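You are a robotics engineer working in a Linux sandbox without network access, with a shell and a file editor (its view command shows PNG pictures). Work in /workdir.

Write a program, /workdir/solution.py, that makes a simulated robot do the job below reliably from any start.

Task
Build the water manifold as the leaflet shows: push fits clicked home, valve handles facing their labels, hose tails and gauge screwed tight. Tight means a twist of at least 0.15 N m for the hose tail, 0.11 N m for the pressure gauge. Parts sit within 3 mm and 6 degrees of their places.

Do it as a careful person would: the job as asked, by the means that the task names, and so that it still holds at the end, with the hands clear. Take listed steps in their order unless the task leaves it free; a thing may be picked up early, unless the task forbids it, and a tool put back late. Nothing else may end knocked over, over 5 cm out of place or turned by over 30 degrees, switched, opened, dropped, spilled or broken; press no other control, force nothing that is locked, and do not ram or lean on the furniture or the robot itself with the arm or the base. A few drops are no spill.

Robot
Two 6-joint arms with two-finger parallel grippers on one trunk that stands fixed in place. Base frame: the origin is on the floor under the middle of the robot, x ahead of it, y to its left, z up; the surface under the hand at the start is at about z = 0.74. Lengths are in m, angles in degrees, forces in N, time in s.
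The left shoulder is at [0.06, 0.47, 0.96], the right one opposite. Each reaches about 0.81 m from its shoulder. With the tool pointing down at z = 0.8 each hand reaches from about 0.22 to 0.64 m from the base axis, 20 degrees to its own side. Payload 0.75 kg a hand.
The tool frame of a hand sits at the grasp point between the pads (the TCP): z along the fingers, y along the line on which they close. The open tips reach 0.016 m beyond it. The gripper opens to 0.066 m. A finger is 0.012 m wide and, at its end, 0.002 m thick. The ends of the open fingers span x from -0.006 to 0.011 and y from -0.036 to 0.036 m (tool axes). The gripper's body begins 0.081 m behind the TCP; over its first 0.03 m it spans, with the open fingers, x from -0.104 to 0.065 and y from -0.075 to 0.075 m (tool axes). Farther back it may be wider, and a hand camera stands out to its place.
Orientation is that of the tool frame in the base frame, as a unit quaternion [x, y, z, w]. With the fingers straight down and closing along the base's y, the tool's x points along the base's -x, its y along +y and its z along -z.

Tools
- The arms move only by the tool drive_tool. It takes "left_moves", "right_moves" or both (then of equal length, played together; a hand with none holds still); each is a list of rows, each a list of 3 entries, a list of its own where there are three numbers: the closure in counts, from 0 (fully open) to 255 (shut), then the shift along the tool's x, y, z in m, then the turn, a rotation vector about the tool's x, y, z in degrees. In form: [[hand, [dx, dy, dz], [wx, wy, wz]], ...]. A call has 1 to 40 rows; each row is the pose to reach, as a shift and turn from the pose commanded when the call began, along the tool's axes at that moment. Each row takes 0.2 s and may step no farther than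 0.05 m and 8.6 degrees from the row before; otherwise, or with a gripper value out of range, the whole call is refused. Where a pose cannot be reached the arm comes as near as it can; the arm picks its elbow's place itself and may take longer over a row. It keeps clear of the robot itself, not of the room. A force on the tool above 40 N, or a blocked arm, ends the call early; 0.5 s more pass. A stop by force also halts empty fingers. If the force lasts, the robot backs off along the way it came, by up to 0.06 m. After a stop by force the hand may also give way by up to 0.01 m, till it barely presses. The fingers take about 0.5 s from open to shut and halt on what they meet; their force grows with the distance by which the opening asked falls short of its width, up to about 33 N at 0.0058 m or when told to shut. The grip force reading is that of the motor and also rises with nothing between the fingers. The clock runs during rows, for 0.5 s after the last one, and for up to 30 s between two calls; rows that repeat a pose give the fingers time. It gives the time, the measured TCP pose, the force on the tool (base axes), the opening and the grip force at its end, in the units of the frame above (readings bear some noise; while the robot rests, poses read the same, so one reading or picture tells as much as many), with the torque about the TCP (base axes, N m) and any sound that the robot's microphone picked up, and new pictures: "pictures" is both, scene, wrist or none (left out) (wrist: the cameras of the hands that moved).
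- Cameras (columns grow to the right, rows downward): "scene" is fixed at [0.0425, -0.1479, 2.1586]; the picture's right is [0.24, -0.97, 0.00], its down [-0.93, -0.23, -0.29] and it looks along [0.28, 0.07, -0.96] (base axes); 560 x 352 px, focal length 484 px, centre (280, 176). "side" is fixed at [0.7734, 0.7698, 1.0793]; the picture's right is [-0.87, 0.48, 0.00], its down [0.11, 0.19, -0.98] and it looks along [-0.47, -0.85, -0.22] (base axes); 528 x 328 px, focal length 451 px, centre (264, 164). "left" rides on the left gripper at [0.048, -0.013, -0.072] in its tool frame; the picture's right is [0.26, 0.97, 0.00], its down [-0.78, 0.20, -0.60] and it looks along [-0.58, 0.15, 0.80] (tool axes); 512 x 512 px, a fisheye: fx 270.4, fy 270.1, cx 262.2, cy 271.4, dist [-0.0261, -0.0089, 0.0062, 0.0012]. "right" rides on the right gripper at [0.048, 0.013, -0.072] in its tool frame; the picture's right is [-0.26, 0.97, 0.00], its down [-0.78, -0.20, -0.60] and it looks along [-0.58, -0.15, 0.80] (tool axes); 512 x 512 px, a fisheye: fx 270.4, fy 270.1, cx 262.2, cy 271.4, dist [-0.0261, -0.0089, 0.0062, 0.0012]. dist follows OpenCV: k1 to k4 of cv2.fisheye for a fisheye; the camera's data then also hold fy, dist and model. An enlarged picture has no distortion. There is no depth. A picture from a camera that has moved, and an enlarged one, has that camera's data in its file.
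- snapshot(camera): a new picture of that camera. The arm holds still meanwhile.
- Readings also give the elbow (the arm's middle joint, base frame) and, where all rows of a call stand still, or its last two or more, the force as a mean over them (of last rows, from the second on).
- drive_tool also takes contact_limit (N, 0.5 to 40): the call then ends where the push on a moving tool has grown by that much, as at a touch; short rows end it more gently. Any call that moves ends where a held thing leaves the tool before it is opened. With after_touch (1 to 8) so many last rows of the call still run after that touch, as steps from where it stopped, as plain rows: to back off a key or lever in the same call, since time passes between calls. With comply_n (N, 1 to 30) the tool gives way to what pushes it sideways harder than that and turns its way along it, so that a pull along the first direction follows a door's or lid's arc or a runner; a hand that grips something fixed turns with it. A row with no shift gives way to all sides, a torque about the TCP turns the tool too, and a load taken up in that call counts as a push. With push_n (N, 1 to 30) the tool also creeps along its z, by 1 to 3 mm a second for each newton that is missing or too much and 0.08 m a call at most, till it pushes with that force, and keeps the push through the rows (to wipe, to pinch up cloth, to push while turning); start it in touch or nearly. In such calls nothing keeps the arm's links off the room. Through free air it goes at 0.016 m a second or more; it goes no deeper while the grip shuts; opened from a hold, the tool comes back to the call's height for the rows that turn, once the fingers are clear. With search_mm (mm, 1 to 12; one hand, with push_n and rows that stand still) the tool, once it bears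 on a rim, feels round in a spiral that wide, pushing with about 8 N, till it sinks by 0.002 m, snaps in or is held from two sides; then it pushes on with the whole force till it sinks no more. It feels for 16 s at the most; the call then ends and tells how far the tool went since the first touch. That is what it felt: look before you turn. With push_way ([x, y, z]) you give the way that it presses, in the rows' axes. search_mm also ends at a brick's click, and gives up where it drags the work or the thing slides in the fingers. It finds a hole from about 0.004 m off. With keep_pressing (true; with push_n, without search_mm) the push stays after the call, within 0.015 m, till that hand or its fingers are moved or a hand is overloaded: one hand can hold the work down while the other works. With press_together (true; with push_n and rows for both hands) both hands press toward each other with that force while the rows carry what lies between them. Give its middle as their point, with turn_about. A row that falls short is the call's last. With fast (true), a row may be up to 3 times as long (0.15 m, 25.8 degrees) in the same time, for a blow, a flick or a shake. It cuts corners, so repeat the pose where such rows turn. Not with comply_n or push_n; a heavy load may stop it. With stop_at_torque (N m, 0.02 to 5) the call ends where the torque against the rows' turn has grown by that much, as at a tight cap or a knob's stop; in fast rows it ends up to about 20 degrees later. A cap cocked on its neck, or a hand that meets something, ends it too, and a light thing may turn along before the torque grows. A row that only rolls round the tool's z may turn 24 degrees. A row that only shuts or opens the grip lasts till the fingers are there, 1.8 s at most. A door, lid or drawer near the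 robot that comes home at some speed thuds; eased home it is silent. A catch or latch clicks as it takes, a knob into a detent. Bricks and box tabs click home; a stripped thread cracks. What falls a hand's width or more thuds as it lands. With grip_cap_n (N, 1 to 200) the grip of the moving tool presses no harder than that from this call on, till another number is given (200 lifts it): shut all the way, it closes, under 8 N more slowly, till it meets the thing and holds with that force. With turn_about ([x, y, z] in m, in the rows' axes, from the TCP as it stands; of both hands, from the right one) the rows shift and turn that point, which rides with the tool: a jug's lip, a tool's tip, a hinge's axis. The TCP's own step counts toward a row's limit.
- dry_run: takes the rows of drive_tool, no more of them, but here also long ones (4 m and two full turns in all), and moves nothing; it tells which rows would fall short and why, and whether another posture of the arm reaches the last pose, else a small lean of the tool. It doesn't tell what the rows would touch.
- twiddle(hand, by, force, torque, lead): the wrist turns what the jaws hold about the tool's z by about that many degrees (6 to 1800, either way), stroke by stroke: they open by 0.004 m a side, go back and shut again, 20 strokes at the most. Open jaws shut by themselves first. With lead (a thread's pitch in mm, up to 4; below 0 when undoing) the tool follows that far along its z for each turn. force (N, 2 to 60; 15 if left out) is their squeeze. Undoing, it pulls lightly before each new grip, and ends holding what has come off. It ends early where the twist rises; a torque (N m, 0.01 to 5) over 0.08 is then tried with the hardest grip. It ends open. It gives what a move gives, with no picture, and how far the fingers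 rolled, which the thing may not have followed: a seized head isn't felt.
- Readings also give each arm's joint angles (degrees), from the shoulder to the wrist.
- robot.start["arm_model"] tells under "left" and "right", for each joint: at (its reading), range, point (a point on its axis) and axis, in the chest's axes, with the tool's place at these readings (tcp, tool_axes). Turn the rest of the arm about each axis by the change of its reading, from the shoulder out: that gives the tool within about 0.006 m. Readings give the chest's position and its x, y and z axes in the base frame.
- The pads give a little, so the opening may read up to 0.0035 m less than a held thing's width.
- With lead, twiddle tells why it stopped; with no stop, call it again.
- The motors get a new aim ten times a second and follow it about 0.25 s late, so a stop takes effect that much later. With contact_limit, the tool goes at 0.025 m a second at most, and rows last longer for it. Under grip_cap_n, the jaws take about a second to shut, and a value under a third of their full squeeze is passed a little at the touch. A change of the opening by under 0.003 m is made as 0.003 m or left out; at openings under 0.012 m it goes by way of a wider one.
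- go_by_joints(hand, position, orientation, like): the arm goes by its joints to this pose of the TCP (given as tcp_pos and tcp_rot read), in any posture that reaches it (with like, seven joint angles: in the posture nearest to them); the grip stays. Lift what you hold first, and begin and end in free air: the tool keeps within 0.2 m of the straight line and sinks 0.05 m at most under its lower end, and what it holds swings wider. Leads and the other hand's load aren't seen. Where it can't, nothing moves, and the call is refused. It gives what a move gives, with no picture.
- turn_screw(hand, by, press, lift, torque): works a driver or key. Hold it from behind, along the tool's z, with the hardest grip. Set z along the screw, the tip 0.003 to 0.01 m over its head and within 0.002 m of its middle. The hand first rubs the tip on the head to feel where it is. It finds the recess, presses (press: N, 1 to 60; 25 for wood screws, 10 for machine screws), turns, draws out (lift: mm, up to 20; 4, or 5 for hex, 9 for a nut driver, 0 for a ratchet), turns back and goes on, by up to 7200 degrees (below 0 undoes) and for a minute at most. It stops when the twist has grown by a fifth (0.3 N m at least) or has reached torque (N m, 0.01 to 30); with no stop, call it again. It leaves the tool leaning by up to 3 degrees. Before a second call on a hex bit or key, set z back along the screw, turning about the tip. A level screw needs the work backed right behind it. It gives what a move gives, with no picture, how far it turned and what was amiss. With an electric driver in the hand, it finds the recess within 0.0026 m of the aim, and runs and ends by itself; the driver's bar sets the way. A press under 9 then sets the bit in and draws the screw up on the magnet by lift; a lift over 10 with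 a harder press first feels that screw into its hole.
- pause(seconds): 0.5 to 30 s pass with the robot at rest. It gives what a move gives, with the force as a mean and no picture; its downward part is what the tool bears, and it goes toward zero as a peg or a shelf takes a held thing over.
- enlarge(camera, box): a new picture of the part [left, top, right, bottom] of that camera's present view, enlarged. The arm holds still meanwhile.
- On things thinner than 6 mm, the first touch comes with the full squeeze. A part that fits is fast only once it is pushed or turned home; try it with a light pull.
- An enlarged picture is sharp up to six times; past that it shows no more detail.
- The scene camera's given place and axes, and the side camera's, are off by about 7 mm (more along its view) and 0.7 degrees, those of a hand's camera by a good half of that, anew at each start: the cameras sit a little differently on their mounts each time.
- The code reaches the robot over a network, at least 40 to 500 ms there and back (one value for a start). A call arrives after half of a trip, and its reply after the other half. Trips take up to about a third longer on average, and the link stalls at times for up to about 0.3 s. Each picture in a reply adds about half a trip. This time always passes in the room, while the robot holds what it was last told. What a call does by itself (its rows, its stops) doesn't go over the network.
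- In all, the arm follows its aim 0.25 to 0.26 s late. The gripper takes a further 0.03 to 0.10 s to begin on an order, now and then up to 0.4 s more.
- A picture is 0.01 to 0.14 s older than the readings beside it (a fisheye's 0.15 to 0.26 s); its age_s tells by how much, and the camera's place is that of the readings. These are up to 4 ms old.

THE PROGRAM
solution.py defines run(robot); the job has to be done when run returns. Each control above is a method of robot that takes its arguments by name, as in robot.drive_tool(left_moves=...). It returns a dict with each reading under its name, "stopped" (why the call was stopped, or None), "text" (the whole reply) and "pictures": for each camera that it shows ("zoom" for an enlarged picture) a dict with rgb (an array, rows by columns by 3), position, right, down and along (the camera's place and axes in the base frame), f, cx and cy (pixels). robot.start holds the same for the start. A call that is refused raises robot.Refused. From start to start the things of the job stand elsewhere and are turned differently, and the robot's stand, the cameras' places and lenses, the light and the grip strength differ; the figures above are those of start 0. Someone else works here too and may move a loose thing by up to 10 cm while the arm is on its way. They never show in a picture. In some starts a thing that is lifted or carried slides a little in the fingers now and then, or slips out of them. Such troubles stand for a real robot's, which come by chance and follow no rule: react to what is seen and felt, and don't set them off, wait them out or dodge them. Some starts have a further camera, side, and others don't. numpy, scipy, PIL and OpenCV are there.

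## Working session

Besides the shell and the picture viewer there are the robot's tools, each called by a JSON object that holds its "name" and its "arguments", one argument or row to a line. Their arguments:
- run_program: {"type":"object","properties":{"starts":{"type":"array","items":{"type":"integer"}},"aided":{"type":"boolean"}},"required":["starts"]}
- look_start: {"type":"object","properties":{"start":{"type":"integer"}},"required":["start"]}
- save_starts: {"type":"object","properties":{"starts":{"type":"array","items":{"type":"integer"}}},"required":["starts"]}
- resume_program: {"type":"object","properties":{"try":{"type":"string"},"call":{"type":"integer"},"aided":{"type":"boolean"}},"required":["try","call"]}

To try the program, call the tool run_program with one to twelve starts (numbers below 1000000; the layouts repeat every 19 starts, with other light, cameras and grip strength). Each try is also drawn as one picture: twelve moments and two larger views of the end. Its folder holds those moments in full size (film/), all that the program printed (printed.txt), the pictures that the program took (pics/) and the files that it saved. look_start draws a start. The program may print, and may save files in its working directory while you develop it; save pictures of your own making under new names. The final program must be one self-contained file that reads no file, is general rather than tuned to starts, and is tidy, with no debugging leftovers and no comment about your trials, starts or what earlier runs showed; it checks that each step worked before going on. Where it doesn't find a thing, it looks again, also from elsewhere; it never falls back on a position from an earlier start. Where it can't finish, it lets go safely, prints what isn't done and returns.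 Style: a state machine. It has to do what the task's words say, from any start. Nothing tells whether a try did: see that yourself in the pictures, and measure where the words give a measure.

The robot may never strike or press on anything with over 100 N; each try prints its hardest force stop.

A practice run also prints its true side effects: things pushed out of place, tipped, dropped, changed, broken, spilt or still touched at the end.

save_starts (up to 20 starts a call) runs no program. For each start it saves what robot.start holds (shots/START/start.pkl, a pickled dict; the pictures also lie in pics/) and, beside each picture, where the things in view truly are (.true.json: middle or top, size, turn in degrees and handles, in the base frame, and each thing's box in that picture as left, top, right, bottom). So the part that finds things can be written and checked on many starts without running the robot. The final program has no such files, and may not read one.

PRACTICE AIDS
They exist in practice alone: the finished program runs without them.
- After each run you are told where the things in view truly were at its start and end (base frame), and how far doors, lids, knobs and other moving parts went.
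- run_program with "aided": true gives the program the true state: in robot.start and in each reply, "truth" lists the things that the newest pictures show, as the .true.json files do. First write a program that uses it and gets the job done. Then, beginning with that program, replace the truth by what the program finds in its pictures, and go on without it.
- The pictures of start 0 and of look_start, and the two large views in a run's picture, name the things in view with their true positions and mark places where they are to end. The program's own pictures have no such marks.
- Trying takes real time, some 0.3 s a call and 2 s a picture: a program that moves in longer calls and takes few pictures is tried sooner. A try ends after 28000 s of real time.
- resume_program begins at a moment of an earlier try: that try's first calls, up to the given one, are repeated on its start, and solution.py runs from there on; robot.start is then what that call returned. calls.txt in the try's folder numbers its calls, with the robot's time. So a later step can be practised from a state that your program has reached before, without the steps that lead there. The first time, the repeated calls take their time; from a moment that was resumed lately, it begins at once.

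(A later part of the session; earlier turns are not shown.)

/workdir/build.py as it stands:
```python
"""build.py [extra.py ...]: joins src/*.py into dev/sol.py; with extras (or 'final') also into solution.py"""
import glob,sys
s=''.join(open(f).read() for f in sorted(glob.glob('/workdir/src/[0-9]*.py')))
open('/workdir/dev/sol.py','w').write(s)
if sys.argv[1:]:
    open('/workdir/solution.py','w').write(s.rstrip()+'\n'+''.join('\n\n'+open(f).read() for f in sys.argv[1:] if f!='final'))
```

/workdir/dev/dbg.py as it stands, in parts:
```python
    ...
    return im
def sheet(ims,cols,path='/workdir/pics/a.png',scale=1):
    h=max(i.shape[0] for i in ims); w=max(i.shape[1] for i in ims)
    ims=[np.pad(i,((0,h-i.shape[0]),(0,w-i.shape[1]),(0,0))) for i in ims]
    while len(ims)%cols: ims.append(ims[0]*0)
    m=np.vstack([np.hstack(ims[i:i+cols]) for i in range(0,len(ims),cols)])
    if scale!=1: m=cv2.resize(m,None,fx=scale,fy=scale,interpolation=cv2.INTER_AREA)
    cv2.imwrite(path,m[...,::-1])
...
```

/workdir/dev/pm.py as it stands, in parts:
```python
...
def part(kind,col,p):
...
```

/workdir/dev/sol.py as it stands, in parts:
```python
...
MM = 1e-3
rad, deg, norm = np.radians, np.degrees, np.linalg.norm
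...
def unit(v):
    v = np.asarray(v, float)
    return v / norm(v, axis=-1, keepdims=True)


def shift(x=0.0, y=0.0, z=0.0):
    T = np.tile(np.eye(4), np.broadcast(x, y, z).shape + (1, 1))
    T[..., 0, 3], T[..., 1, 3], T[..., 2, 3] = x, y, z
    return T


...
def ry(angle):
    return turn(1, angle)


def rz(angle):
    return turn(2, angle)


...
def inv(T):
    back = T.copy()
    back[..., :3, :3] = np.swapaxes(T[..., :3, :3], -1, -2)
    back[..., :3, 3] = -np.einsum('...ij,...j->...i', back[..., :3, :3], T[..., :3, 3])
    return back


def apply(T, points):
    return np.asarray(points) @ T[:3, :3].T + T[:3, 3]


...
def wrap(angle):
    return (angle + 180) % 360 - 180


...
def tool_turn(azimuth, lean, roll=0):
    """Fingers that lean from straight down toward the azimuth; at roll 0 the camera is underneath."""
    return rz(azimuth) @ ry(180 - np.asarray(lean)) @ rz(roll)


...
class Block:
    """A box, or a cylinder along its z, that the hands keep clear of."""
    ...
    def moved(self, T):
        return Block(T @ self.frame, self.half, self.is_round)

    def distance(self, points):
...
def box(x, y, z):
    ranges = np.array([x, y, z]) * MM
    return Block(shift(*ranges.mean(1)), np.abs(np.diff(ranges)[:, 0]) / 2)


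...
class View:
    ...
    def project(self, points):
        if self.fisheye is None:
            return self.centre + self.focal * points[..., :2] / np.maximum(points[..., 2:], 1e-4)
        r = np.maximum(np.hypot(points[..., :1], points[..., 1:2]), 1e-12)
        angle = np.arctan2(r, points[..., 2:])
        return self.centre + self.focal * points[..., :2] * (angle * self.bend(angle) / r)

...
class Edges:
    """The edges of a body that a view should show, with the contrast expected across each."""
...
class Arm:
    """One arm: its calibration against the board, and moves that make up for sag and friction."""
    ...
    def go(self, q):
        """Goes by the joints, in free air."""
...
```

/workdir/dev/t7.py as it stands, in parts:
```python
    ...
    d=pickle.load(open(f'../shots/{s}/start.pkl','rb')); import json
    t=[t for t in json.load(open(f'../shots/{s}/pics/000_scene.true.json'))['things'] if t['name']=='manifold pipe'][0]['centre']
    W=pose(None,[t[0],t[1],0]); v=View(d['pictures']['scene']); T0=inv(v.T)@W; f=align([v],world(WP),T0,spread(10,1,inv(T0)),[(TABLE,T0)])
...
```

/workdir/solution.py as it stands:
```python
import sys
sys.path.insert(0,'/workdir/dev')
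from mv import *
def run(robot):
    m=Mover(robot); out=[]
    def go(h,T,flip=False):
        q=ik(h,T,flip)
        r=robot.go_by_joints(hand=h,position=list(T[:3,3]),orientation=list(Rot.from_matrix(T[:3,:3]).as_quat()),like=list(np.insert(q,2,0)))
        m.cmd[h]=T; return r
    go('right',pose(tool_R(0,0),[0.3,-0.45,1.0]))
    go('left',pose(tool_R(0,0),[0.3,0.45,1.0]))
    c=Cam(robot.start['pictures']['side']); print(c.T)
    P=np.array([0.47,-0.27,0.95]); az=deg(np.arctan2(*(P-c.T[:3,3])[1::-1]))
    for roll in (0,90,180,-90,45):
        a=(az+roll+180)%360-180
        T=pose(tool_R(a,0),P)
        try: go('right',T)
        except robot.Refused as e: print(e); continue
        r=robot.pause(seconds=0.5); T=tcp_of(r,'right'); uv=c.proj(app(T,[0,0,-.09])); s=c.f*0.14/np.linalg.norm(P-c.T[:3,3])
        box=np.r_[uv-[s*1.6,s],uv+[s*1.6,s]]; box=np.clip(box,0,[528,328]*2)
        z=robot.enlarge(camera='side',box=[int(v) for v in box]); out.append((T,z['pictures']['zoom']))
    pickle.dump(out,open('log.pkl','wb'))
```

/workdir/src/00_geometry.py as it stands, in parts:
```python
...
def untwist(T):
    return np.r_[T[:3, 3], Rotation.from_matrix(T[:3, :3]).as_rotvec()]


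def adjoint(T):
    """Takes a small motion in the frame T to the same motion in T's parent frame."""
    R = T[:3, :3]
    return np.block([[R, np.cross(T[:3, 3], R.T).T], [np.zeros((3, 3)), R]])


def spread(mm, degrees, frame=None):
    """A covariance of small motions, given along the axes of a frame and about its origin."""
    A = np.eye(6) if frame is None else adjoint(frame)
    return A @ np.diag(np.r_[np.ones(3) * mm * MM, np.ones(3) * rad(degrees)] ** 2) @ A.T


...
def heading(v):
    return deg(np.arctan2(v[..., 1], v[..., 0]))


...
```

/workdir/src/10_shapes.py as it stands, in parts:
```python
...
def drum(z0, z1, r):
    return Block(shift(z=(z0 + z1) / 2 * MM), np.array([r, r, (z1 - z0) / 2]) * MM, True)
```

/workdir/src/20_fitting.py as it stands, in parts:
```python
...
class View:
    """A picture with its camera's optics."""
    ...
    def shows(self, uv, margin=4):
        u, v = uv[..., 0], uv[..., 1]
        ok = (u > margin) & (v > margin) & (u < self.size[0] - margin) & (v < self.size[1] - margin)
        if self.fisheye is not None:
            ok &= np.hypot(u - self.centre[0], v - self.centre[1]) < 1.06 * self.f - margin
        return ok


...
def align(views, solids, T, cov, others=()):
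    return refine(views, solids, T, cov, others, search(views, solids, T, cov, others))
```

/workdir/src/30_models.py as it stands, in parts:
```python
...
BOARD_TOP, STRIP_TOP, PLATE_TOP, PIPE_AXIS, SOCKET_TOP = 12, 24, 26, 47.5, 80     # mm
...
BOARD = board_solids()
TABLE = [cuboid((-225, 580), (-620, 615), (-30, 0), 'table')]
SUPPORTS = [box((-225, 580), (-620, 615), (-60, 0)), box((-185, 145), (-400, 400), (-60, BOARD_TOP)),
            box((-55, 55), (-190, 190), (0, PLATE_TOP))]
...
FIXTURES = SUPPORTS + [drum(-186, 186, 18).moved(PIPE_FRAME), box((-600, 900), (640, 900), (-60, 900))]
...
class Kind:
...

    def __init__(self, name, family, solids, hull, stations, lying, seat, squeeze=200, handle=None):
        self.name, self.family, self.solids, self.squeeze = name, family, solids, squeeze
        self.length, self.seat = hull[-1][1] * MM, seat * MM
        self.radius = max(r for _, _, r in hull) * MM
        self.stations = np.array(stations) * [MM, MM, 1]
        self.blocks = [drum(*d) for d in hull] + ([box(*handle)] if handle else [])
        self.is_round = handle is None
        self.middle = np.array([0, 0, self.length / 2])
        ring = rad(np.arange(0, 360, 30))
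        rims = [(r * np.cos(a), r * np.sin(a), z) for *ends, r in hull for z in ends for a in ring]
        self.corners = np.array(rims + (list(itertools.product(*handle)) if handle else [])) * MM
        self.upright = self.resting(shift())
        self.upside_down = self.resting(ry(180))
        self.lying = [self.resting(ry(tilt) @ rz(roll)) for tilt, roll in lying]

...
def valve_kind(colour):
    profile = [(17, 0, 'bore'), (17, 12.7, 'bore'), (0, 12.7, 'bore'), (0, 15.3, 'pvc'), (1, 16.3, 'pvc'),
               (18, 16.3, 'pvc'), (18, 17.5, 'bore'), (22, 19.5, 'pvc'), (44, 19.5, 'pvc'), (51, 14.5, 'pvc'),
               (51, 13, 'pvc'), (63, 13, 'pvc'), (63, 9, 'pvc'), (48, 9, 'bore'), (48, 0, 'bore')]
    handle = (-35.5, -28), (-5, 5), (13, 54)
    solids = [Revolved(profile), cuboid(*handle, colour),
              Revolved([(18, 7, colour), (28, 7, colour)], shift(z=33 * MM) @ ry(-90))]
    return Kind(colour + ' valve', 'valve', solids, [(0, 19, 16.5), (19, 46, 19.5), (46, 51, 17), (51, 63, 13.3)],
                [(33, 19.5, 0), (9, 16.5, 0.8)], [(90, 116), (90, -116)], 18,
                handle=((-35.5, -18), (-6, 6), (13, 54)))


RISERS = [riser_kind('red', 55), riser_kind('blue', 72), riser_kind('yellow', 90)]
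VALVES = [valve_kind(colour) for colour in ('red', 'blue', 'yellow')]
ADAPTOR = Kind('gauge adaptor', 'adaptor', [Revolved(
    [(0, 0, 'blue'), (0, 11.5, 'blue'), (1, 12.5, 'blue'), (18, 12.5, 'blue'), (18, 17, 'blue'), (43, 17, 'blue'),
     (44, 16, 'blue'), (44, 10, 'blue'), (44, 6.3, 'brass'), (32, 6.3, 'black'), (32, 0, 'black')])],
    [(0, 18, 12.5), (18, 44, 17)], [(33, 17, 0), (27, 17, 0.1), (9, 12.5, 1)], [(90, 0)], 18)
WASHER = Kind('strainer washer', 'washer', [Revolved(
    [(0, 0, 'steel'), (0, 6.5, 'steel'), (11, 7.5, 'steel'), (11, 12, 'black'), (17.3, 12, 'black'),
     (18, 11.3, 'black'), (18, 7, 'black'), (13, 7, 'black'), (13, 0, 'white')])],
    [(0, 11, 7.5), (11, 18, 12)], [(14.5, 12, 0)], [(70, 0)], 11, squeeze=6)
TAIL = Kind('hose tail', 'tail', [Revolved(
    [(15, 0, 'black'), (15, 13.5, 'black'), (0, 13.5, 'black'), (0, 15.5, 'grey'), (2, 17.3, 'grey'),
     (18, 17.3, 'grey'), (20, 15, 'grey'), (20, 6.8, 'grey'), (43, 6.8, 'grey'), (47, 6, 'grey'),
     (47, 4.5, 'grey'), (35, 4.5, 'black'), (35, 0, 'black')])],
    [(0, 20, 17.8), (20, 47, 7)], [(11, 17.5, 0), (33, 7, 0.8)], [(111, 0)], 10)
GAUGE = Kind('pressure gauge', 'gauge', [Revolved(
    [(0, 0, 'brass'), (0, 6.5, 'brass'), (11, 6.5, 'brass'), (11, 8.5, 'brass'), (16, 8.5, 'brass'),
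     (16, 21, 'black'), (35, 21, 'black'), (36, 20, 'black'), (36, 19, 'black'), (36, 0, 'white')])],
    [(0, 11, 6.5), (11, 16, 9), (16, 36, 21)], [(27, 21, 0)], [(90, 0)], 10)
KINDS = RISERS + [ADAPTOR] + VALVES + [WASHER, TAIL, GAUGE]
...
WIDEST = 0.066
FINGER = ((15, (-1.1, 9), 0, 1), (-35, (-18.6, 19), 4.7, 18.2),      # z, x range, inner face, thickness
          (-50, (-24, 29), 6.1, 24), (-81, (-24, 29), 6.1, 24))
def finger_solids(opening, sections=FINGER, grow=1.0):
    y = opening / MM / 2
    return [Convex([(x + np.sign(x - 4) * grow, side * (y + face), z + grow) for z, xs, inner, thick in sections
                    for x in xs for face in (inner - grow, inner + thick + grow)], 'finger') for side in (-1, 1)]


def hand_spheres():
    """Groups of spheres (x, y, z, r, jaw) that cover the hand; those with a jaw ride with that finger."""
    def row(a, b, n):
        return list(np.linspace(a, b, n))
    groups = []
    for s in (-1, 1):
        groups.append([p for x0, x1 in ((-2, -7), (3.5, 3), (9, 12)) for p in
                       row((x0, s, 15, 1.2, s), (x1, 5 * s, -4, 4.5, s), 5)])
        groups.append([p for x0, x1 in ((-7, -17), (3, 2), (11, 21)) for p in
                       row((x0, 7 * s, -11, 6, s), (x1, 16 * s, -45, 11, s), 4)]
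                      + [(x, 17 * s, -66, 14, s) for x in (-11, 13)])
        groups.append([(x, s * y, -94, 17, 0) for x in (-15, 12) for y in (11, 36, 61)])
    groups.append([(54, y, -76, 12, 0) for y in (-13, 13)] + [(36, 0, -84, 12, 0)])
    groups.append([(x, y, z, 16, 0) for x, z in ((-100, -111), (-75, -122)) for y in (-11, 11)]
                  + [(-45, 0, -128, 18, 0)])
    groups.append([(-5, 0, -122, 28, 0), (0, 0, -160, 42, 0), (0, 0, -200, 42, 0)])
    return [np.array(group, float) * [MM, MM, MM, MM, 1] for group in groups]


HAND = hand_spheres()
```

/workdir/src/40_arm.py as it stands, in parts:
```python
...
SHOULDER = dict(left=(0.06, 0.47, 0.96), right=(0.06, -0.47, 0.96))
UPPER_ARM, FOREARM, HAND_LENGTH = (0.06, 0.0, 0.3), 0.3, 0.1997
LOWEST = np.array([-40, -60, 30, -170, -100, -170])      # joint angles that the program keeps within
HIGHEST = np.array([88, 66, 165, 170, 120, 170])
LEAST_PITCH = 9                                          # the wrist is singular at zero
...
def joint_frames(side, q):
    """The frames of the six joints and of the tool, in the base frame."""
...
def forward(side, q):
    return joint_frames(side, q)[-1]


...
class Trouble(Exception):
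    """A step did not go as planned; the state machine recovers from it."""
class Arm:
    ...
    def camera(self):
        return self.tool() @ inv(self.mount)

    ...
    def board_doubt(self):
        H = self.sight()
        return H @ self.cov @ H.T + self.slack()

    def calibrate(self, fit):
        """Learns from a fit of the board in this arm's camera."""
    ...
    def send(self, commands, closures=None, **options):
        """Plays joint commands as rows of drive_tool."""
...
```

```bash
cd /workdir/src
python - <<'E'
s=open('30_models.py').read()
a=s.index("    groups = []\n    for s in (-1, 1):"); b=s.index("    return [np.array(group")
s=s[:a]+'''    groups = []
    for s in (-1, 1):
        groups.append([p for x0, x1 in ((-5, -5), (2.5, 3), (10, 11)) for p in
                       row((x0, s, 15, 1, s), (x1, 5 * s, -4, 4.5, s), 5)])
        groups.append([p for x0, x1 in ((-6, -16), (3, 2), (11, 21)) for p in
                       row((x0, 7.5 * s, -11, 7, s), (x1, 17 * s, -45, 13, s), 4)]
                      + [(x, 18 * s, -66, 16, s) for x in (-11, 13)])
        groups.append([(x, s * y, -94, 21, 0) for x in (-15, 12) for y in (12, 37, 62)])
    groups.append([(54, y, -76, 15, 0) for y in (-13, 13)] + [(36, 0, -84, 14, 0)])
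    groups.append([(x, y, z, 21, 0) for x, z in ((-100, -111), (-75, -122)) for y in (-11, 11)]
                  + [(-45, 0, -128, 22, 0)])
    groups.append([(-5, 0, -122, 32, 0), (0, 0, -160, 46, 0), (0, 0, -200, 46, 0)])
'''+s[b:]
open('30_models.py','w').write(s)
s=open('40_arm.py').read()
s=s.replace("HIGHEST = np.array([88, 66, 165, 170, 120, 170])","HIGHEST = np.array([85, 66, 152, 170, 115, 170])")
open('40_arm.py','w').write(s)
E
cat > 50_planning.py <<'E'
# ---------------------------------------------------------------------------------- planning
BACK_OFF, LIFT = 0.055, 0.045       # the straight ways to and from a grip
FAR = 0.03                          # a gap wider than this is as good as any
FINGER_GAPS = (0.008, 0.004)        # between an open finger and the part, at each side
AZIMUTHS = np.arange(0, 360, 15.0)
LEANS = (0, 15, 30, 40, 50, 58, 66, 75, 85, 95, 110, 125, 140, 160, 180)
PLATFORM = box((-400, 205), (-620, 620), (0, 855))      # the robot's own, in the base frame


class Part:
    """One part, where it is, and how far it has got: loose, held, laid (in its place) or fast."""

    def __init__(self, kind, T):
        self.kind, self.T, self.state = kind, T, 'loose'

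    @property
    def middle(self):
        return apply(self.T, self.kind.middle)

    def blocks(self):
        return [block.moved(self.T) for block in self.kind.blocks]


def part_spheres(kind, in_hand):
    """A group of spheres, like those of the hand, for a part that it holds."""
    spheres = [(0, 0, z, kind.radius + 2 * MM) for z in np.linspace(6 * MM, kind.length - 6 * MM, 5)]
    if not kind.is_round:
        spheres += [(-0.03, 0, z, 0.01) for z in (0.018, 0.033, 0.048)]
    spheres = np.array(spheres)
    return np.c_[apply(in_hand, spheres[:, :3]), spheres[:, 3], np.zeros(len(spheres))]


def clearance(tools, opening, blocks, groups=HAND):
    """The least gap between the blocks and the hand at each of these poses."""
    gaps = np.full(len(tools), FAR)
    if not len(tools):
        return gaps
    position, axes = tools[:, :3, 3], np.ascontiguousarray(np.swapaxes(tools[:, :3, :3], 1, 2))
    blocks = [b for b in blocks if b.distance(position[::1 + len(tools) // 400]).min() < 0.3]
    for group in groups:
        centre = group[:, :3].mean(0)
        size = (norm(group[:, :3] - centre, axis=1) + group[:, 3]).max()
        origin = position + axes[:, 1] * np.reshape(group[0, 4] * opening / 2, (-1, 1))
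        middles = origin + centre @ axes
        for block in blocks:
            i = np.flatnonzero((block.distance(middles) - size < gaps) & (gaps > -2 * MM))
            if len(i):
                points = origin[i, None] + group[:, :3] @ axes[i]
                found = block.distance(points.reshape(-1, 3)).reshape(len(i), -1) - group[:, 3]
                gaps[i] = np.minimum(gaps[i], found.min(1))
    return gaps


def forearm_clearance(arm, q, blocks):
    frames = joint_frames(arm.side, q + arm.offsets)
    elbow, wrist = (apply(inv(arm.board), frames[k][:, :3, 3]) for k in (2, 3))
    points = np.concatenate([wrist + t * (elbow - wrist) for t in (0.15, 0.35, 0.6)])
    tall = [b for b in blocks if b.frame[2, 3] + norm(b.half) > 0.09]
    return np.min([b.distance(points) for b in tall], 0).reshape(3, -1).min(0) - 0.04


def gap_cost(gap):
    return np.where(gap > 0, 3 * np.exp(-np.maximum(gap, 0) / 0.0025), np.inf)


def joint_cost(q):
    """How near joint angles are to a limit, to full stretch or to the wrist's singularity."""
    pitch = np.abs(q[..., 4])
    cost = (np.maximum(48 - q[..., 2], 0) / 14) ** 2 + (np.maximum(25 - pitch, 0) / 14) ** 2
    cost += (np.maximum(np.abs(q[..., [3, 5]]) - 140, 0) ** 2).sum(-1) / 900 + 0.4 * (q[..., 4] < 0)
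    return np.where(((q > LOWEST) & (q < HIGHEST)).all(-1) & (pitch > LEAST_PITCH), cost, np.inf)


def posture_costs(arm, tools, ways):
    """The cost of reaching each tool pose and the poses on the ways from it, and the joints for it."""
    cost, joints = np.full(len(tools), np.inf), np.zeros((len(tools), 6))
    wrist = apply(arm.board, tools[:, :3, 3] - HAND_LENGTH * tools[:, :3, 2])
    i = np.flatnonzero((norm(wrist - SHOULDER[arm.side], axis=1) < 0.604) & (wrist[:, 0] > 0.13))
    plain = arm.joints(np.stack([tools[i]] + [way(tools[i]) for way in ways]), False)
    flipped = wrap((plain + arm.offsets) * [1, 1, 1, 1, -1, 1] + [0, 0, 0, 180, 0, 180]) - arm.offsets
    for q in (plain, flipped):
        each = joint_cost(q)
        smooth = (np.abs(q - q[0]).max((0, 2), initial=0) < 50) & (q[..., 4] * q[0, :, 4] > 0).all(0)
        total = np.where(smooth, 0.6 * each[0] + 0.4 * each.max(0), np.inf)
        better = total < cost[i]
        cost[i[better]], joints[i[better]] = total[better], q[0, better]
    return cost, joints


def backed_off(tools):
    return tools @ shift(z=-BACK_OFF)


def lifted(tools):
    return shift(z=LIFT) @ tools


def open_width(width, gap):
    return np.minimum(width + 2 * gap, WIDEST)


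class Grips:
    """The ways to hold a kind of part: tool poses in its frame, by style and by azimuth about its axis."""

    def __init__(self, kind):
        styles = np.array([(*station, lean, roll, back) for station in kind.stations for lean in LEANS
                           for roll in (0, 180) for back in (0, 4 * MM, 7.5 * MM)])
        z, radius, cost, self.lean, self.roll, back = styles.T
        self.width = 2 * radius
        held = tool_turn(AZIMUTHS, self.lean[:, None], self.roll[:, None])
        self.poses = shift(z=z[:, None]) @ held @ shift(z=-back[:, None])
        n = 1 if kind.is_round else len(AZIMUTHS)
        tools, width = self.poses[:, :n].reshape(-1, 4, 4), np.repeat(self.width, n)
        gap = np.min([clearance(tools @ shift(z=-k * 0.012), width + 0.008, kind.blocks) for k in range(3)], 0)
        room = gap_cost(3 * (gap - 3 * MM)).reshape(-1, n)
        self.cost = (cost + 40 * back)[:, None] + 0.3 * room + 0 * AZIMUTHS


class Planner:
    """Chooses grips, places to set parts down and paths, clear of everything known."""

    def __init__(self, arms):
        self.arms = arms
        self.parts = []
        self.leaflet = []
        self.grips = {kind: Grips(kind) for kind in KINDS}

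    def obstacles(self, *spared):
        """All but the supports, grown a little: a finger may brush a support, but nothing else."""
        blocks = FIXTURES[len(SUPPORTS):] + self.leaflet + [PLATFORM.moved(inv(self.arms[0].board))]
        blocks += [b for part in self.parts if part not in spared and part.state != 'held' for b in part.blocks()]
        return [Block(b.frame, b.half + 1.5 * MM, b.is_round) for b in blocks]

    def hold_costs(self, arm, tools, width, blocks):
        """For tool poses that hold a part so wide: their cost, their joints and how wide to open there."""
        cost, joints = posture_costs(arm, tools, (backed_off, lifted))
        width, opening = width + 0 * cost, width + 0 * cost
        i = np.flatnonzero(np.isfinite(cost))
        shut = clearance(tools[i], width[i], SUPPORTS + blocks)
        cost[i[shut <= 0]] = np.inf
        i, shut = i[shut > 0], shut[shut > 0]
        if len(i):
            shut = np.minimum(shut, forearm_clearance(arm, joints[i], blocks))
        best = np.full(len(i), np.inf)
        for extra, gap in zip((0, 0.8), FINGER_GAPS):
            k = np.flatnonzero(best > extra + gap_cost(shut))
            wide, at = open_width(width[i[k]], gap), tools[i[k]]
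            free = np.minimum(shut[k], clearance(at, wide, SUPPORTS + blocks))
            for back in (0.015, 0.035):
                free = np.minimum(free, clearance(at @ shift(z=-back), wide, blocks))
            total = extra + gap_cost(free)
            better = total < best[k]
            best[k[better]], opening[i[k[better]]] = total[better], wide[better]
        cost[i] += best
        return cost, joints, opening

    def grip_costs(self, arm, kind, places, blocks, fitting=False, wanted=True):
        """The cost of each grip on a part at each of the places, with the joints and the opening."""
        grips = self.grips[kind]
        usable = np.isfinite(grips.cost) & wanted
        index = []
        for n, place in enumerate(places):
            up = place[2] @ grips.poses
            lowest = np.min([up @ point for point in ((0.054, 0, -0.076, 1), (-0.1, 0, -0.111, 1))], 0)
            fine = usable & (up[..., 2] < 0.4) & (np.abs(up[..., 1]) < 0.55) & (lowest > 0.018)
            style, azimuth = np.nonzero(fine)
            index.append(np.c_[0 * style + n, style, azimuth])
        n, style, azimuth = np.vstack(index).T
        tools = np.array(places)[n] @ grips.poses[style, azimuth]
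        cost, joints, opening = self.hold_costs(arm, tools, grips.width[style], blocks)
        cost += grips.cost[style, azimuth] + 3 * tools[:, 2, 1] ** 2 + np.maximum(tools[:, 2, 2] + 0.45, 0)
        if fitting:
            cost += 1.5 * (grips.roll[style] > 0) * (grips.lean[style] > 10) + 0.4 * (grips.lean[style] < 25)
        table = np.full((len(places),) + grips.cost.shape, np.inf, np.float32)
        table[n, style, azimuth] = cost
        return table, dict(zip(zip(style, azimuth), zip(joints, opening))) if len(places) == 1 else None

    @staticmethod
    def carried(kind, table):
        """Costs by what stays the same while a part is carried: a round part's azimuth does not."""
        return table.min(-1, keepdims=True) if kind.is_round else table

    def spots(self, part):
        """Free places on the board, spread along it, each with the room around it."""
        x, y = np.meshgrid(np.arange(-0.16, 0.125, 0.01), np.arange(-0.37, 0.375, 0.01))
        points = np.c_[x.ravel(), y.ravel(), np.full(x.size, (BOARD_TOP + 9) * MM)]
        room = np.min([b.distance(points) for b in SUPPORTS[2:] + self.obstacles(part)], 0)
        room = np.minimum(room, 0.035 + np.minimum(0.165 - np.abs(points[:, 0] + 0.02), 0.4 - np.abs(points[:, 1])))
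        worth = np.minimum(room, 0.075) - 0.012 * (points[:, 0] > 0.06) - 0.02 * np.abs(points[:, 1])
        spots = []
        while len(spots) < 7 and worth.max() > 0:
            k = worth.argmax()
            spots.append((shift(*points[k, :2], BOARD_TOP * MM), room[k]))
            worth[norm(points - points[k], axis=1) < 0.085] = 0
        return spots

    def rests(self, part):
        """Ways to set a part down for a new grip, and a cost for each."""
        kind, rests = part.kind, []
        for spot, room in self.spots(part):
            if room > np.hypot(*kind.corners[:, :2].T).max() + 0.008:
                stand = {'riser': 0.6, 'washer': 0.3, 'gauge': 0.8}.get(kind.family, 0)
                rests += [(spot @ rz(yaw) @ kind.upright, stand) for yaw in AZIMUTHS[::24 if kind.is_round else 2]]
            if room > np.hypot(kind.length / 2, kind.radius) + 0.012 and kind is not WASHER:
                rests += [(spot @ rz(yaw) @ kind.lying[0], 0.5) for yaw in AZIMUTHS[::3]]
        return [T for T, _ in rests], np.array([cost for _, cost in rests])

    def route(self, part, goal, spared=()):
        """The first leg of the cheapest way to bring a part to the goal, with up to two new grips.

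        Gives the cost, the arm and where to take the part; with no goal, any free place will do."""
        kind, blocks, regrip = part.kind, self.obstacles(part, *spared), 3.0
        picks = [self.carried(kind, self.grip_costs(arm, kind, [part.T], blocks)[0]) for arm in self.arms]
        best = np.inf, None, None
        if not any(np.isfinite(pick).any() for pick in picks):
            return best
        if goal is not None:
            fits = [self.carried(kind, self.grip_costs(arm, kind, [goal], blocks, True)[0]) for arm in self.arms]
            best = min((((pick + fit).min(), arm, goal) for arm, pick, fit in zip(self.arms, picks, fits)),
                       key=lambda option: option[0])
        places, extra = self.rests(part)
        for regrips in (1, 2):
            if best[0] < regrip * regrips + 2.5 or not places:
                break
            wanted = [np.isfinite(pick[0]) for pick in picks]
            if goal is not None:
                wanted = [w | np.isfinite(fit[0]) | (regrips > 1) for w, fit in zip(wanted, fits)]
            rests = [self.carried(kind, self.grip_costs(arm, kind, places, blocks, wanted=w)[0])
                     for arm, w in zip(self.arms, wanted)]
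            if goal is None:
                onward = extra + np.where(norm(np.array(places)[:, :2, 3] - part.T[:2, 3], axis=1) < 0.07, 9, 0)
            else:
                onward = extra + regrip + np.min([(rest + fit).min((1, 2)) for rest, fit in zip(rests, fits)], 0)
            if regrips > 1:
                onward = extra + regrip + np.min([(rest + (rest + onward[:, None, None]).min(0)).min((1, 2))
                                                  for rest in rests], 0)
            for arm, pick, rest in zip(self.arms, picks, rests):
                total = (pick + rest).min((1, 2)) + onward
                if total.min() < best[0]:
                    best = total.min(), arm, places[total.argmin()]
        return best

    def grip(self, arm, part, place, fitting, near=None):
        """The best grip that takes a part to that place: tool pose, joints, width and opening."""
        kind, blocks = part.kind, self.obstacles(part)
        grips = self.grips[kind]
        pick, details = self.grip_costs(arm, kind, [part.T], blocks)
        put = self.grip_costs(arm, kind, [place], blocks, fitting, np.isfinite(self.carried(kind, pick[0])))[0]
        total = (pick + self.carried(kind, put))[0]
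        for key in zip(*np.nonzero(np.isfinite(total))) if near is not None else ():
            total[key] += np.abs(details[key][0] - near).max() / 40
        key = np.unravel_index(total.argmin(), total.shape)
        if not np.isfinite(total[key]):
            return None
        return part.T @ grips.poses[key], details[key][0], grips.width[key[0]], details[key][1]

    def placing(self, arm, part, in_hand, width, place):
        """How to hold a part at a place, given how it sits in the hand: tool pose, joints and opening."""
        turns = np.arange(0, 360, 5.0) if part.kind.is_round else np.zeros(1)
        tools = place @ rz(turns) @ inv(in_hand)
        cost, joints, opening = self.hold_costs(arm, tools, width, self.obstacles(part))
        k = (cost + 3 * tools[:, 2, 1] ** 2).argmin()
        return (tools[k], joints[k], opening[k]) if np.isfinite(cost[k]) else None

    def path(self, arm, goal, load=()):
        """Joint angles to go by, from where the arm is to the goal; load holds a held part's spheres."""
        blocks, groups = SUPPORTS + self.obstacles(), HAND + list(load)
        nodes = [arm.q, goal]
        for leg in ([(0, 1)], None):
            if leg is None:
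                nodes += self.waypoints(arm, arm.q) + self.waypoints(arm, goal)
                leg = list(itertools.combinations(range(len(nodes)), 2))
            a, b = np.array(nodes)[np.array(leg).T]
            t = np.linspace(0, 1, 25)[:, None, None]
            q = a + t * (b - a)
            tools = arm.tool(q.reshape(-1, 6))
            gap = np.minimum(clearance(tools, arm.opening, blocks, groups),
                             forearm_clearance(arm, q.reshape(-1, 6), blocks)).reshape(len(t), -1)
            tcp = tools[:, :3, 3].reshape(len(t), -1, 3)
            travelled = np.minimum(norm(tcp - tcp[0], axis=2), norm(tcp - tcp[-1], axis=2))
            needed = np.minimum(0.8 * np.minimum(gap[0], gap[-1]) - 2 * MM + 0.2 * travelled, 0.022)
            fine = (gap > needed).all(0) & (norm(tcp - tcp[0] - t * (tcp[-1] - tcp[0]), axis=2).max(0) < 0.17)
            fine &= tcp[..., 2].min(0) > np.minimum(tcp[0, :, 2], tcp[-1, :, 2]) - 0.035
            graph = np.zeros((len(nodes), len(nodes)))
            graph[tuple(np.array(leg).T)] = fine * (50 + np.abs(b - a).max(1) + 3000 * (FAR - gap.min(0)))
            before = dijkstra(graph, directed=False, indices=1, return_predecessors=True)[1]
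            if before[0] >= 0:
                path, k = [], 0
                while k != 1:
                    k = before[k]
                    path.append(nodes[k])
                return path
        raise Trouble(f'no free path for the {arm.side} arm')

    @staticmethod
    def waypoints(arm, q):
        """Postures above that one, the higher ones also drawn in toward the shoulder."""
        tool, shoulder = arm.tool(q), apply(inv(arm.board), SHOULDER[arm.side])
        inward = unit((shoulder - tool[:3, 3])[:2])
        tools = np.array([shift(*(inward * back), up) @ tool for back, up in
                          ((0, 0.05), (0.02, 0.12), (0.07, 0.2), (0.1, 0.06))])
        found = [p for p in arm.joints(tools, q[4] < 0) if ((p > LOWEST) & (p < HIGHEST)).all()]
        return found + [np.r_[q[0], -12, 100, q[3:]], np.r_[q[0], -12, 100, 0, 60, 0]]


E
cd /workdir; python build.py; cat > dev/truth.py <<'E'
from sol import *
import json,glob,pickle
np.set_printoptions(suppress=True,linewidth=200,precision=2)
NAMES={'short riser pipe':RISERS[0],'medium riser pipe':RISERS[1],'long riser pipe':RISERS[2],'red valve':VALVES[0],'blue valve':VALVES[1],'yellow valve':VALVES[2],'gauge adaptor':ADAPTOR,'strainer washer':WASHER,'hose tail':TAIL,'pressure gauge':GAUGE}
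def things(s): return json.load(open(glob.glob(f'/workdir/shots/{s%19}/pics/*scene*.true.json')[0]))['things']
def true_board(t):
    c=[x for x in t if x['name']=='manifold pipe'][0]['centre']; return shift(c[0],c[1],0.74)
def true_mid(k): return k.middle-[0.008*(not k.is_round),0,0]
def guesses(x,B,azs=None):
    k=NAMES[x['name']]; out=[]
    if azs is None: azs=np.arange(0,360,15) if x['tilt']>5 else [0]
    for az in azs:
        for roll in ((0,) if k.is_round else (116,-116,90,-90,70,-70,150,-150,0) if x['tilt']>20 else np.arange(0,360,20)):
            R=rz(az)@ry(x['tilt'])@rz(roll); out.append(inv(B)@shift(*(x['centre']-apply(R,true_mid(k))))@R)
    return out
def draw(view,items,others=(),scale=1,gamma=0.7,im=None):
    if im is None: im=cv2.resize((255*(view.rgb/255.)**gamma).astype(np.uint8),None,fx=scale,fy=scale,interpolation=cv2.INTER_CUBIC)
    for solids,T,col in items:
        e=Edges(view,solids,T,others)
        for p in view.project(apply(T,e.points)): cv2.circle(im,(int((p[0]*scale-.5)*16),int((p[1]*scale-.5)*16)),12,col,-1,cv2.LINE_AA,4)
    return im
def sheet(ims,cols,path='/workdir/pics/a.png',scale=1):
    h=max(i.shape[0] for i in ims); w=max(i.shape[1] for i in ims)
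    ims=[np.pad(i,((0,h-i.shape[0]),(0,w-i.shape[1]),(0,0))) for i in ims]
    while len(ims)%cols: ims.append(ims[0]*0)
    m=np.vstack([np.hstack(ims[i:i+cols]) for i in range(0,len(ims),cols)])
    if scale!=1: m=cv2.resize(m,None,fx=scale,fy=scale,interpolation=cv2.INTER_AREA)
    cv2.imwrite(path,m[...,::-1])
def label(im,t):
    cv2.putText(im,t,(4,16),0,0.5,(0,0,0),3); cv2.putText(im,t,(4,16),0,0.5,(255,255,0),1); return im
E
python - <<'E'
import json,glob
for s in (0,2,13):
    t=json.load(open(glob.glob(f'/workdir/shots/{s}/pics/*scene*.true.json')[0]))['things']
    print([(x['name'][:9],x['yaw'],x['tilt']) for x in t])
E
```

```text
[('strainer ', 147.0, 0), ('strainer ', 163.0, 0), ('strainer ', -136.0, 0), ('short ris', -24.0, 90), ('red valve', -67.0, 90), ('hose tail', 23.0, 111), ('medium ri', -38.0, 89), ('blue valv', -115.0, 90), ('hose tail', -51.0, 111), ('long rise', -74.0, 90), ('yellow va', -17.0, 90), ('hose tail', 97.0, 111), ('gauge ada', 29.0, 90), ('pressure ', 144.0, 0), ('manifold ', -90.0, 0), ('manifold ', -90.0, 0)]
[('strainer ', 94.0, 0), ('strainer ', 114.0, 0), ('strainer ', 116.0, 0), ('short ris', 43.0, 89), ('red valve', 5.0, 90), ('hose tail', 136.0, 111), ('medium ri', 72.0, 0), ('blue valv', 154.0, 90), ('hose tail', -39.0, 111), ('long rise', 177.0, 90), ('yellow va', 5.0, 90), ('hose tail', 119.0, 111), ('gauge ada', -15.0, 0), ('pressure ', -126.0, 0), ('manifold ', -90.0, 0), ('manifold ', -90.0, 0)]
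[('strainer ', -179.0, 0), ('strainer ', 53.0, 0), ('strainer ', -106.0, 83), ('short ris', -107.0, 91), ('red valve', 151.0, 90), ('hose tail', -101.0, 110), ('medium ri', -84.0, 90), ('blue valv', 156.0, 90), ('hose tail', -105.0, 110), ('long rise', 18.0, 90), ('yellow va', 116.0, 90), ('hose tail', -143.0, 111), ('gauge ada', 9.0, 90), ('pressure ', -42.0, 0), ('manifold ', -90.0, 0), ('manifold ', -90.0, 0)]
```

```bash
cd /workdir/src
python - <<'E'
s=open('30_models.py').read()
s=s.replace("self.blocks = [drum(*d) for d in hull] + ([box(*handle)] if handle else [])\n        self.is_round = handle is None","self.blocks = [drum(*d) for d in hull] + [box(*b) for b in handle]\n        self.is_round = not handle")
s=s.replace("squeeze=200, handle=None","squeeze=200, handle=()")
s=s.replace("self.corners = np.array(rims + (list(itertools.product(*handle)) if handle else [])) * MM","self.corners = np.array(rims + [c for b in handle for c in itertools.product(*b)]) * MM")
s=s.replace("handle=((-35.5, -18), (-6, 6), (13, 54)))","handle=[handle, ((-29, -18), (-6.5, 6.5), (26.5, 39.5))])")
open('30_models.py','w').write(s)
E
cat > 60_survey.py <<'E'
# ------------------------------------------------------------------- the view from overhead
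TABLE_HEIGHT = 0.74
WORK_AREA = (-0.24, 0.26), (-0.52, 0.52)
DETAIL = 0.8 * MM       # the size of a pixel on the table, in the stitched picture


def find_board(view):
    """The board's pose in the frame of a fixed camera, or None."""
    fits = []
    for y, x in itertools.product((0, 0.06, -0.06, 0.12, -0.12, 0.18, -0.18), (0.49, 0.43, 0.55)):
        guess = inv(view.stated) @ shift(x, y, TABLE_HEIGHT)
        doubt = spread([25, 25, 6], [0.7, 0.7, 6])
        fits.append(align([view], BOARD, guess, doubt, [(TABLE, guess)]))
        if fits[-1].share > 0.75:
            break
    best = max(fits, key=lambda fit: fit.share)
    return best.T if best.share > 0.5 else None


def level_board(view, seen):
    """The board's pose in the base frame, from its pose in a fixed camera's frame."""
    T = view.stated @ seen
    return shift(T[0, 3], T[1, 3], TABLE_HEIGHT) @ rz(heading(T[:3, 0]))


def stitched_view(robot, camera, view, seen, area=WORK_AREA):
    """A sharp view of an area of the board, put together from enlarged pictures."""
    scale = np.clip(norm(seen[:3, 3]) / view.f / DETAIL, 1.5, 5)
    grid = np.array(list(itertools.product(*(np.linspace(*r, 30) for r in area), (0.02,))))
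    uv = view.project(apply(seen, grid))
    uv = uv[view.shows(uv, 0)]
    if not len(uv):
        return None
    low, high = np.maximum(uv.min(0) - 4, 0).astype(int), np.minimum(uv.max(0) + 5, view.size).astype(int)
    size = tuple(((high - low) * scale).astype(int))
    focal, centre = view.focal * scale, (view.centre - low) * scale
    canvas = np.zeros(size[::-1] + (3,), np.uint8)

    def paste(tile, border):
        k = focal / tile.focal
        move = np.c_[np.diag(k), centre - 0.5 - (tile.centre - 0.5) * k]
        cv2.warpAffine(tile.rgb, move, size, canvas, cv2.INTER_LINEAR, border)

    paste(view, cv2.BORDER_REPLICATE)
    counts = np.ceil((high - low) * scale / view.size - 0.15).clip(1).astype(int)
    step = (high - low) / counts
    for cell in itertools.product(*map(range, counts)):
        middle = low + step * (np.array(cell) + 0.5)
        if (np.abs(uv - middle) < step / 2).all(1).sum() > 2:
            half = view.size * ((step + 4) / view.size).max() / 2
            corner = np.clip(middle - half, 0, view.size - 2 * half)
            reply = robot.enlarge(camera=camera, box=np.r_[corner, corner + 2 * half].round().astype(int).tolist())
            paste(View(reply['pictures']['zoom']), cv2.BORDER_TRANSPARENT)
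    right, down, along, position = view.stated[:3].T
    return View(dict(rgb=canvas, f=focal[0], fy=focal[1], cx=centre[0], cy=centre[1],
                     right=right, down=down, along=along, position=position))


E
cat > 70_hands.py <<'E'
# ------------------------------------------------------------------------ looking and handling
PARKED = np.array([5.0, -28, 112, 0, 95, 0])


class Hands:
    """Moves the arms among the parts, and looks through their cameras."""

    def __init__(self, robot, arms, plan):
        self.robot, self.arms, self.plan = robot, arms, plan
        self.held = self.in_hand = self.width = None

    def find_mount(self, arm):
        """Where the hand camera really sits, from where it sees the open finger tips."""
        view = View(arm.grip(WIDEST, 200, hold=1, pictures='wrist')['pictures'][arm.side])
        stated = inv(view.stated) @ forward(arm.side, arm.q)
        tips = finger_solids(WIDEST, FINGER[:2], 0)
        fit = align([view], tips, stated, spread(4, 0.2, inv(stated)))
        arm.mount = fit.T
        return fit

    def scenery(self, arm, *spared):
        """What else the hand camera may see, as bodies for the fits."""
        seen = inv(arm.camera())
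        bodies = [(finger_solids(arm.opening), arm.mount), (TABLE, seen)]
        for part in self.plan.parts:
            if part not in spared:
                T = arm.mount @ self.in_hand if part is self.held else seen @ part.T
                bodies.append((part.kind.solids, T))
        return bodies

    def look(self, arm):
        """Takes a picture once the arm is at rest, and corrects the arm's calibration by the board in it."""
        if arm.side not in arm.reply.get('pictures', {}):
            arm.send([arm.command] * 2, pictures='wrist')
        view = View(arm.reply['pictures'][arm.side])
        doubt = 2 * arm.board_doubt() + spread(1.5, 0.5, arm.tool())
        at_hand = adjoint(inv(arm.tool())) @ doubt @ adjoint(inv(arm.tool())).T
        unsure = np.trace(at_hand[:3, :3]) > (4.5 * MM) ** 2
        for method in (refine, align)[int(unsure):]:
            fit = method([view], BOARD, inv(arm.camera()), doubt, self.scenery(arm))
            if fit.share > 0.55 and fit.count > 60:
                arm.calibrate(fit)
                break
        self.last_fit = fit
        return view

    def close_up(self, arm, view, points, margin):
        """An enlarged picture of some points on the board, with a margin around them."""
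        seen = apply(inv(arm.camera()), np.reshape(points, (-1, 3)))
        uv, reach = view.project(seen), view.f * margin / norm(seen, axis=1)[:, None]
        low, high = (uv - reach).min(0), (uv + reach).max(0)
        half = np.clip((high - low).max() / 2, 45, 150)
        corner = np.clip((low + high) / 2 - half, 0, view.size - 2 * half)
        box = np.r_[corner, corner + 2 * half].round().astype(int).tolist()
        return View(self.robot.enlarge(camera=arm.side, box=box)['pictures']['zoom'])

    def travel(self, arm, q):
        load = [part_spheres(self.held.kind, self.in_hand)] if self.held else []
        for stop in self.plan.path(arm, q, load):
            arm.go(stop)


E
cat > /workdir/dev/x1.py <<'E'
def run(robot):
    import sys,pickle,time
    sys.path.insert(0,'/workdir/dev'); import truth
    t0=time.process_time(); out=dict(truth=robot.start['truth'],close=[])
    arms=[Arm(robot,s,shift(0.49,0,0.74)) for s in('left','right')]
    for a in arms: a.go(PARKED)
    view=View(robot.snapshot(camera='scene')['pictures']['scene']); seen=find_board(view); B=level_board(view,seen)
    big=stitched_view(robot,'scene',view,seen); out.update(big=(big.rgb,big.focal,big.centre,big.stated),seen=seen,small=(view.rgb,view.focal,view.centre,view.stated))
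    tr=robot.start['truth']; tr=tr['things'] if isinstance(tr,dict) else tr; TB=truth.true_board(tr); print('board',(B-TB)[:3,3]*1000,heading(B[:3,0]),time.process_time()-t0)
    plan=Planner(arms); H=Hands(robot,arms,plan); plan.leaflet=[Block(shift(0.18,0,0)@ry(28)@shift(0.01,0,0.15),[0.01,0.34,0.15])]
    rng=np.random.default_rng(int(abs(B[0,3])*1e6))
    for a,s in zip(arms,(1,-1)):
        a.board=B
        H.travel(a,a.joints(shift(-0.12,s*0.2,0.16)@tool_turn(-s*20,15),False)); f=H.find_mount(a); H.look(a)
        print(a.side,'mount',round(f.share,2),'board',round(H.last_fit.share,2),a.offsets.round(1))
        for T in (shift(-0.03,s*0.1,0.17)@tool_turn(-s*10,45),shift(-0.05,s*0.2,0.15)@tool_turn(-s*70,25)):
            q=a.joints(T,False)
            if np.isfinite(joint_cost(q)): H.travel(a,q); b=a.camera(); H.look(a); print('  ',round(H.last_fit.share,2),round(H.last_fit.count),(untwist(inv(b)@a.camera())*[1e3,1e3,1e3,57,57,57]).round(1),a.offsets.round(1))
        mine=[x for x in tr if x['name'] in truth.NAMES and x['centre'][1]*s>0]
        for i in rng.permutation(len(mine))[:4]:
            x=mine[i]; P=apply(inv(TB),x['centre']); first=None
            for k in range(2):
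                az,lean=rng.uniform(-180,180,200),rng.uniform(0,45,200)
                tools=shift(*P)@shift(z=0.012)@tool_turn(az,lean)@shift(z=-0.05); cost,q=posture_costs(a,tools,()); cost+=gap_cost(clearance(tools,0.066,SUPPORTS+plan.obstacles())-0.012)+(q[:,4]<0)*9
                if first is not None: cost+=np.abs(np.abs(wrap(az-first))-80)/30
                j=cost.argmin()
                if cost[j]>5: continue
                first=az[j]
                try: H.travel(a,q[j])
                except Trouble as e: print(e); continue
                b=a.camera(); v=H.look(a); z=H.close_up(a,v,P,0.05); f=H.last_fit
                print('  ',x['name'],round(f.share,2),round(f.count),(untwist(inv(b)@a.camera())*[1e3,1e3,1e3,57,57,57]).round(1),(untwist(f.T@a.camera())*[1e3,1e3,1e3,57,57,57]).round(1))
                out['close'].append(dict(x=x,side=a.side,cam=a.camera(),fit=f.T,share=f.share,mount=a.mount,zoom=(z.rgb,z.focal,z.centre,z.stated),fish=a.reply['pictures'][a.side]))
        print(a.side,a.offsets.round(2),(a.board-TB)[:3,3]*1000)
        H.travel(a,PARKED)
    print('cpu',time.process_time()-t0)
    pickle.dump(out,open('log.pkl','wb'))
E
cd /workdir; python build.py dev/x1.py
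```

```text
(no output)
```

{"name": "run_program", "arguments": {
  "starts": [1007],
  "aided": true
}}

```text
start 1007: the program ran to its end; ended at 84 s after 75 calls; force stops 0; side effects: none; picture: runs/011_start1007/film.png
truly, at the start (base frame, m): strainer washer middle [0.349, -0.437, 0.761], turned 147.0 degrees; strainer washer middle [0.567, -0.247, 0.761], turned 163.0 degrees; strainer washer middle [0.363, -0.345, 0.761], turned -136.0 degrees; short riser pipe middle [0.345, 0.218, 0.765], turned -24.0 degrees; red valve middle [0.58, 0.034, 0.768], turned -67.0 degrees; hose tail middle [0.413, 0.263, 0.767], turned 23.0 degrees; medium riser pipe middle [0.291, 0.173, 0.764], turned -38.0 degrees; blue valve middle [0.395, 0.35, 0.768], turned -115.0 degrees; hose tail middle [0.326, 0.021, 0.767], turned -51.0 degrees; long riser pipe middle [0.591, 0.174, 0.764], turned -74.0 degrees; yellow valve middle [0.358, 0.105, 0.768], turned -17.0 degrees; hose tail middle [0.31, -0.339, 0.767], turned 97.0 degrees; gauge adaptor middle [0.37, -0.223, 0.769], turned 29.0 degrees; pressure gauge middle [0.642, -0.31, 0.758], turned 144.0 degrees; manifold pipe middle [0.465, -0.04, 0.786], turned -90.0 degrees; manifold work board middle [0.445, -0.04, 0.752], turned -90.0 degrees
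truly, at the end (base frame, m): strainer washer middle [0.349, -0.437, 0.761], turned 147.0 degrees; strainer washer middle [0.567, -0.247, 0.761], turned 163.0 degrees; strainer washer middle [0.363, -0.345, 0.761], turned -136.0 degrees; short riser pipe middle [0.345, 0.218, 0.765], turned -24.0 degrees; red valve middle [0.58, 0.034, 0.768], turned -67.0 degrees; hose tail middle [0.42, 0.248, 0.767], turned -63.0 degrees; medium riser pipe middle [0.291, 0.173, 0.764], turned -38.0 degrees; blue valve middle [0.395, 0.35, 0.768], turned -115.0 degrees; hose tail middle [0.326, 0.021, 0.767], turned -51.0 degrees; long riser pipe middle [0.591, 0.174, 0.764], turned -74.0 degrees; yellow valve middle [0.358, 0.105, 0.768], turned -17.0 degrees; hose tail middle [0.31, -0.339, 0.767], turned 97.0 degrees; gauge adaptor middle [0.37, -0.223, 0.769], turned 29.0 degrees; pressure gauge middle [0.642, -0.31, 0.758], turned 144.0 degrees
board [-26.62  30.66   0.  ] 0.4237368356210384 0.39257989700000007
left mount 0.96 board 0.78 [-0.3 -1.2  1.4  1.6 -0.2  2.9]
   0.89 1517 [ 2.3 -1.6 -0.8  0.1 -0.2  0.2] [-0.3 -0.5  0.5  2.  -0.3  2.3]
   0.86 1277 [-0.4 -0.7 -0.8 -0.3  0.1  0.2] [-0.3 -0.8  0.8  2.  -0.5  1.8]
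   hose tail 0.84 847 [ 0.2 -0.8  0.4  0.  -0.4  0.1] [ 1.2  0.2 -0.5  0.2 -0.1 -0.1]
   hose tail 0.72 551 [-0.   0.1  0.5 -0.1 -0.1  0.1] [ 0.6  0.1 -0.5  0.3 -0.1 -0.2]
   short riser pipe 0.71 843 [-0.8 -0.1 -0.2 -0.   0.1 -0. ] [ 0.8  0.7 -0.   0.1 -0.1  0. ]
   short riser pipe 0.81 564 [-0.1  0.1  0.1 -0.  -0.   0.1] [-0.3  0.2 -0.1 -0.1  0.  -0. ]
   hose tail 0.68 542 [-0.2 -0.9 -0.6 -0.   0.1 -0. ] [ 0.2  0.7  0.6  0.1 -0.   0. ]
   hose tail 0.72 511 [-0.2 -0.1  0.1  0.  -0.1  0. ] [ 1.   0.  -0.5  0.1 -0.2 -0.3]
   long riser pipe 0.84 369 [-0.3  0.3  0.2 -0.1 -0.  -0. ] [ 0.9  1.   0.3  0.5 -0.2 -0.1]
   long riser pipe 0.65 546 [ 0.  -0.2 -0.1 -0.  -0.1  0. ] [ 0.7  0.7 -0.7  0.3 -0.1 -0.2]
left [-0.02 -0.07 -0.26  2.12 -0.18  1.41] [-3.72 -5.68  0.03]
right mount 0.89 board 0.73 [ 2.  -0.3 -0.6  0.3  2.2 -0.6]
   0.83 1553 [-3.9 -1.8 -2.7  0.6  0.3 -0.3] [ 0.6  0.6 -0.9  0.6  1.2 -1.6]
   0.78 1316 [-0.5 -0.9 -2.4  0.1 -0.   0.2] [-0.2  1.2 -1.6  0.5  1.4 -1.8]
   gauge adaptor 0.76 1153 [-0.   0.2 -1.1  0.1 -0.   0. ] [-0.  -1.2  1.6 -0.2 -0.4 -0.3]
   gauge adaptor 0.72 836 [-0.8  0.1 -1.6  0.   0.1  0.1] [ 2.1  0.7  4.   0.2 -0.6 -0.4]
   strainer washer 0.74 595 [-1.  -0.8 -1.2 -0.1  0.3 -0. ] [ 0.6  0.4  0.3  0.5 -0.5 -0.4]
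   strainer washer 0.71 871 [ 1.5 -0.5 -0.5  0.  -0.1  0.3] [-3.3  0.1  0.7 -0.1 -0.5 -0.3]
   pressure gauge 0.69 310 [ 0.4 -1.1 -0.6  0.2  0.2 -0. ] [ 1.3  0.1  2.7  0.7 -0.8 -0.7]
   pressure gauge 0.67 181 [ 0.2 -0.3 -0.  -0.  -0.1  0.2] [-1.1  0.4  2.5 -0.1 -0.1 -0.1]
   strainer washer 0.6 629 [ 2.1 -0.3  0.6  0.   0.1  0.1] [-1.6  0.7 -0.7  0.2 -0.6 -0.2]
   strainer washer 0.66 345 [-0.5 -0.2 -0.5  0.1  0.  -0.1] [ 1.7  0.4  0.6  0.3 -0.4 -0.4]
right [-0.11  0.95 -0.63  0.39  1.17 -1.27] [  3.12   3.63 -10.69]
cpu 4.680205029
```

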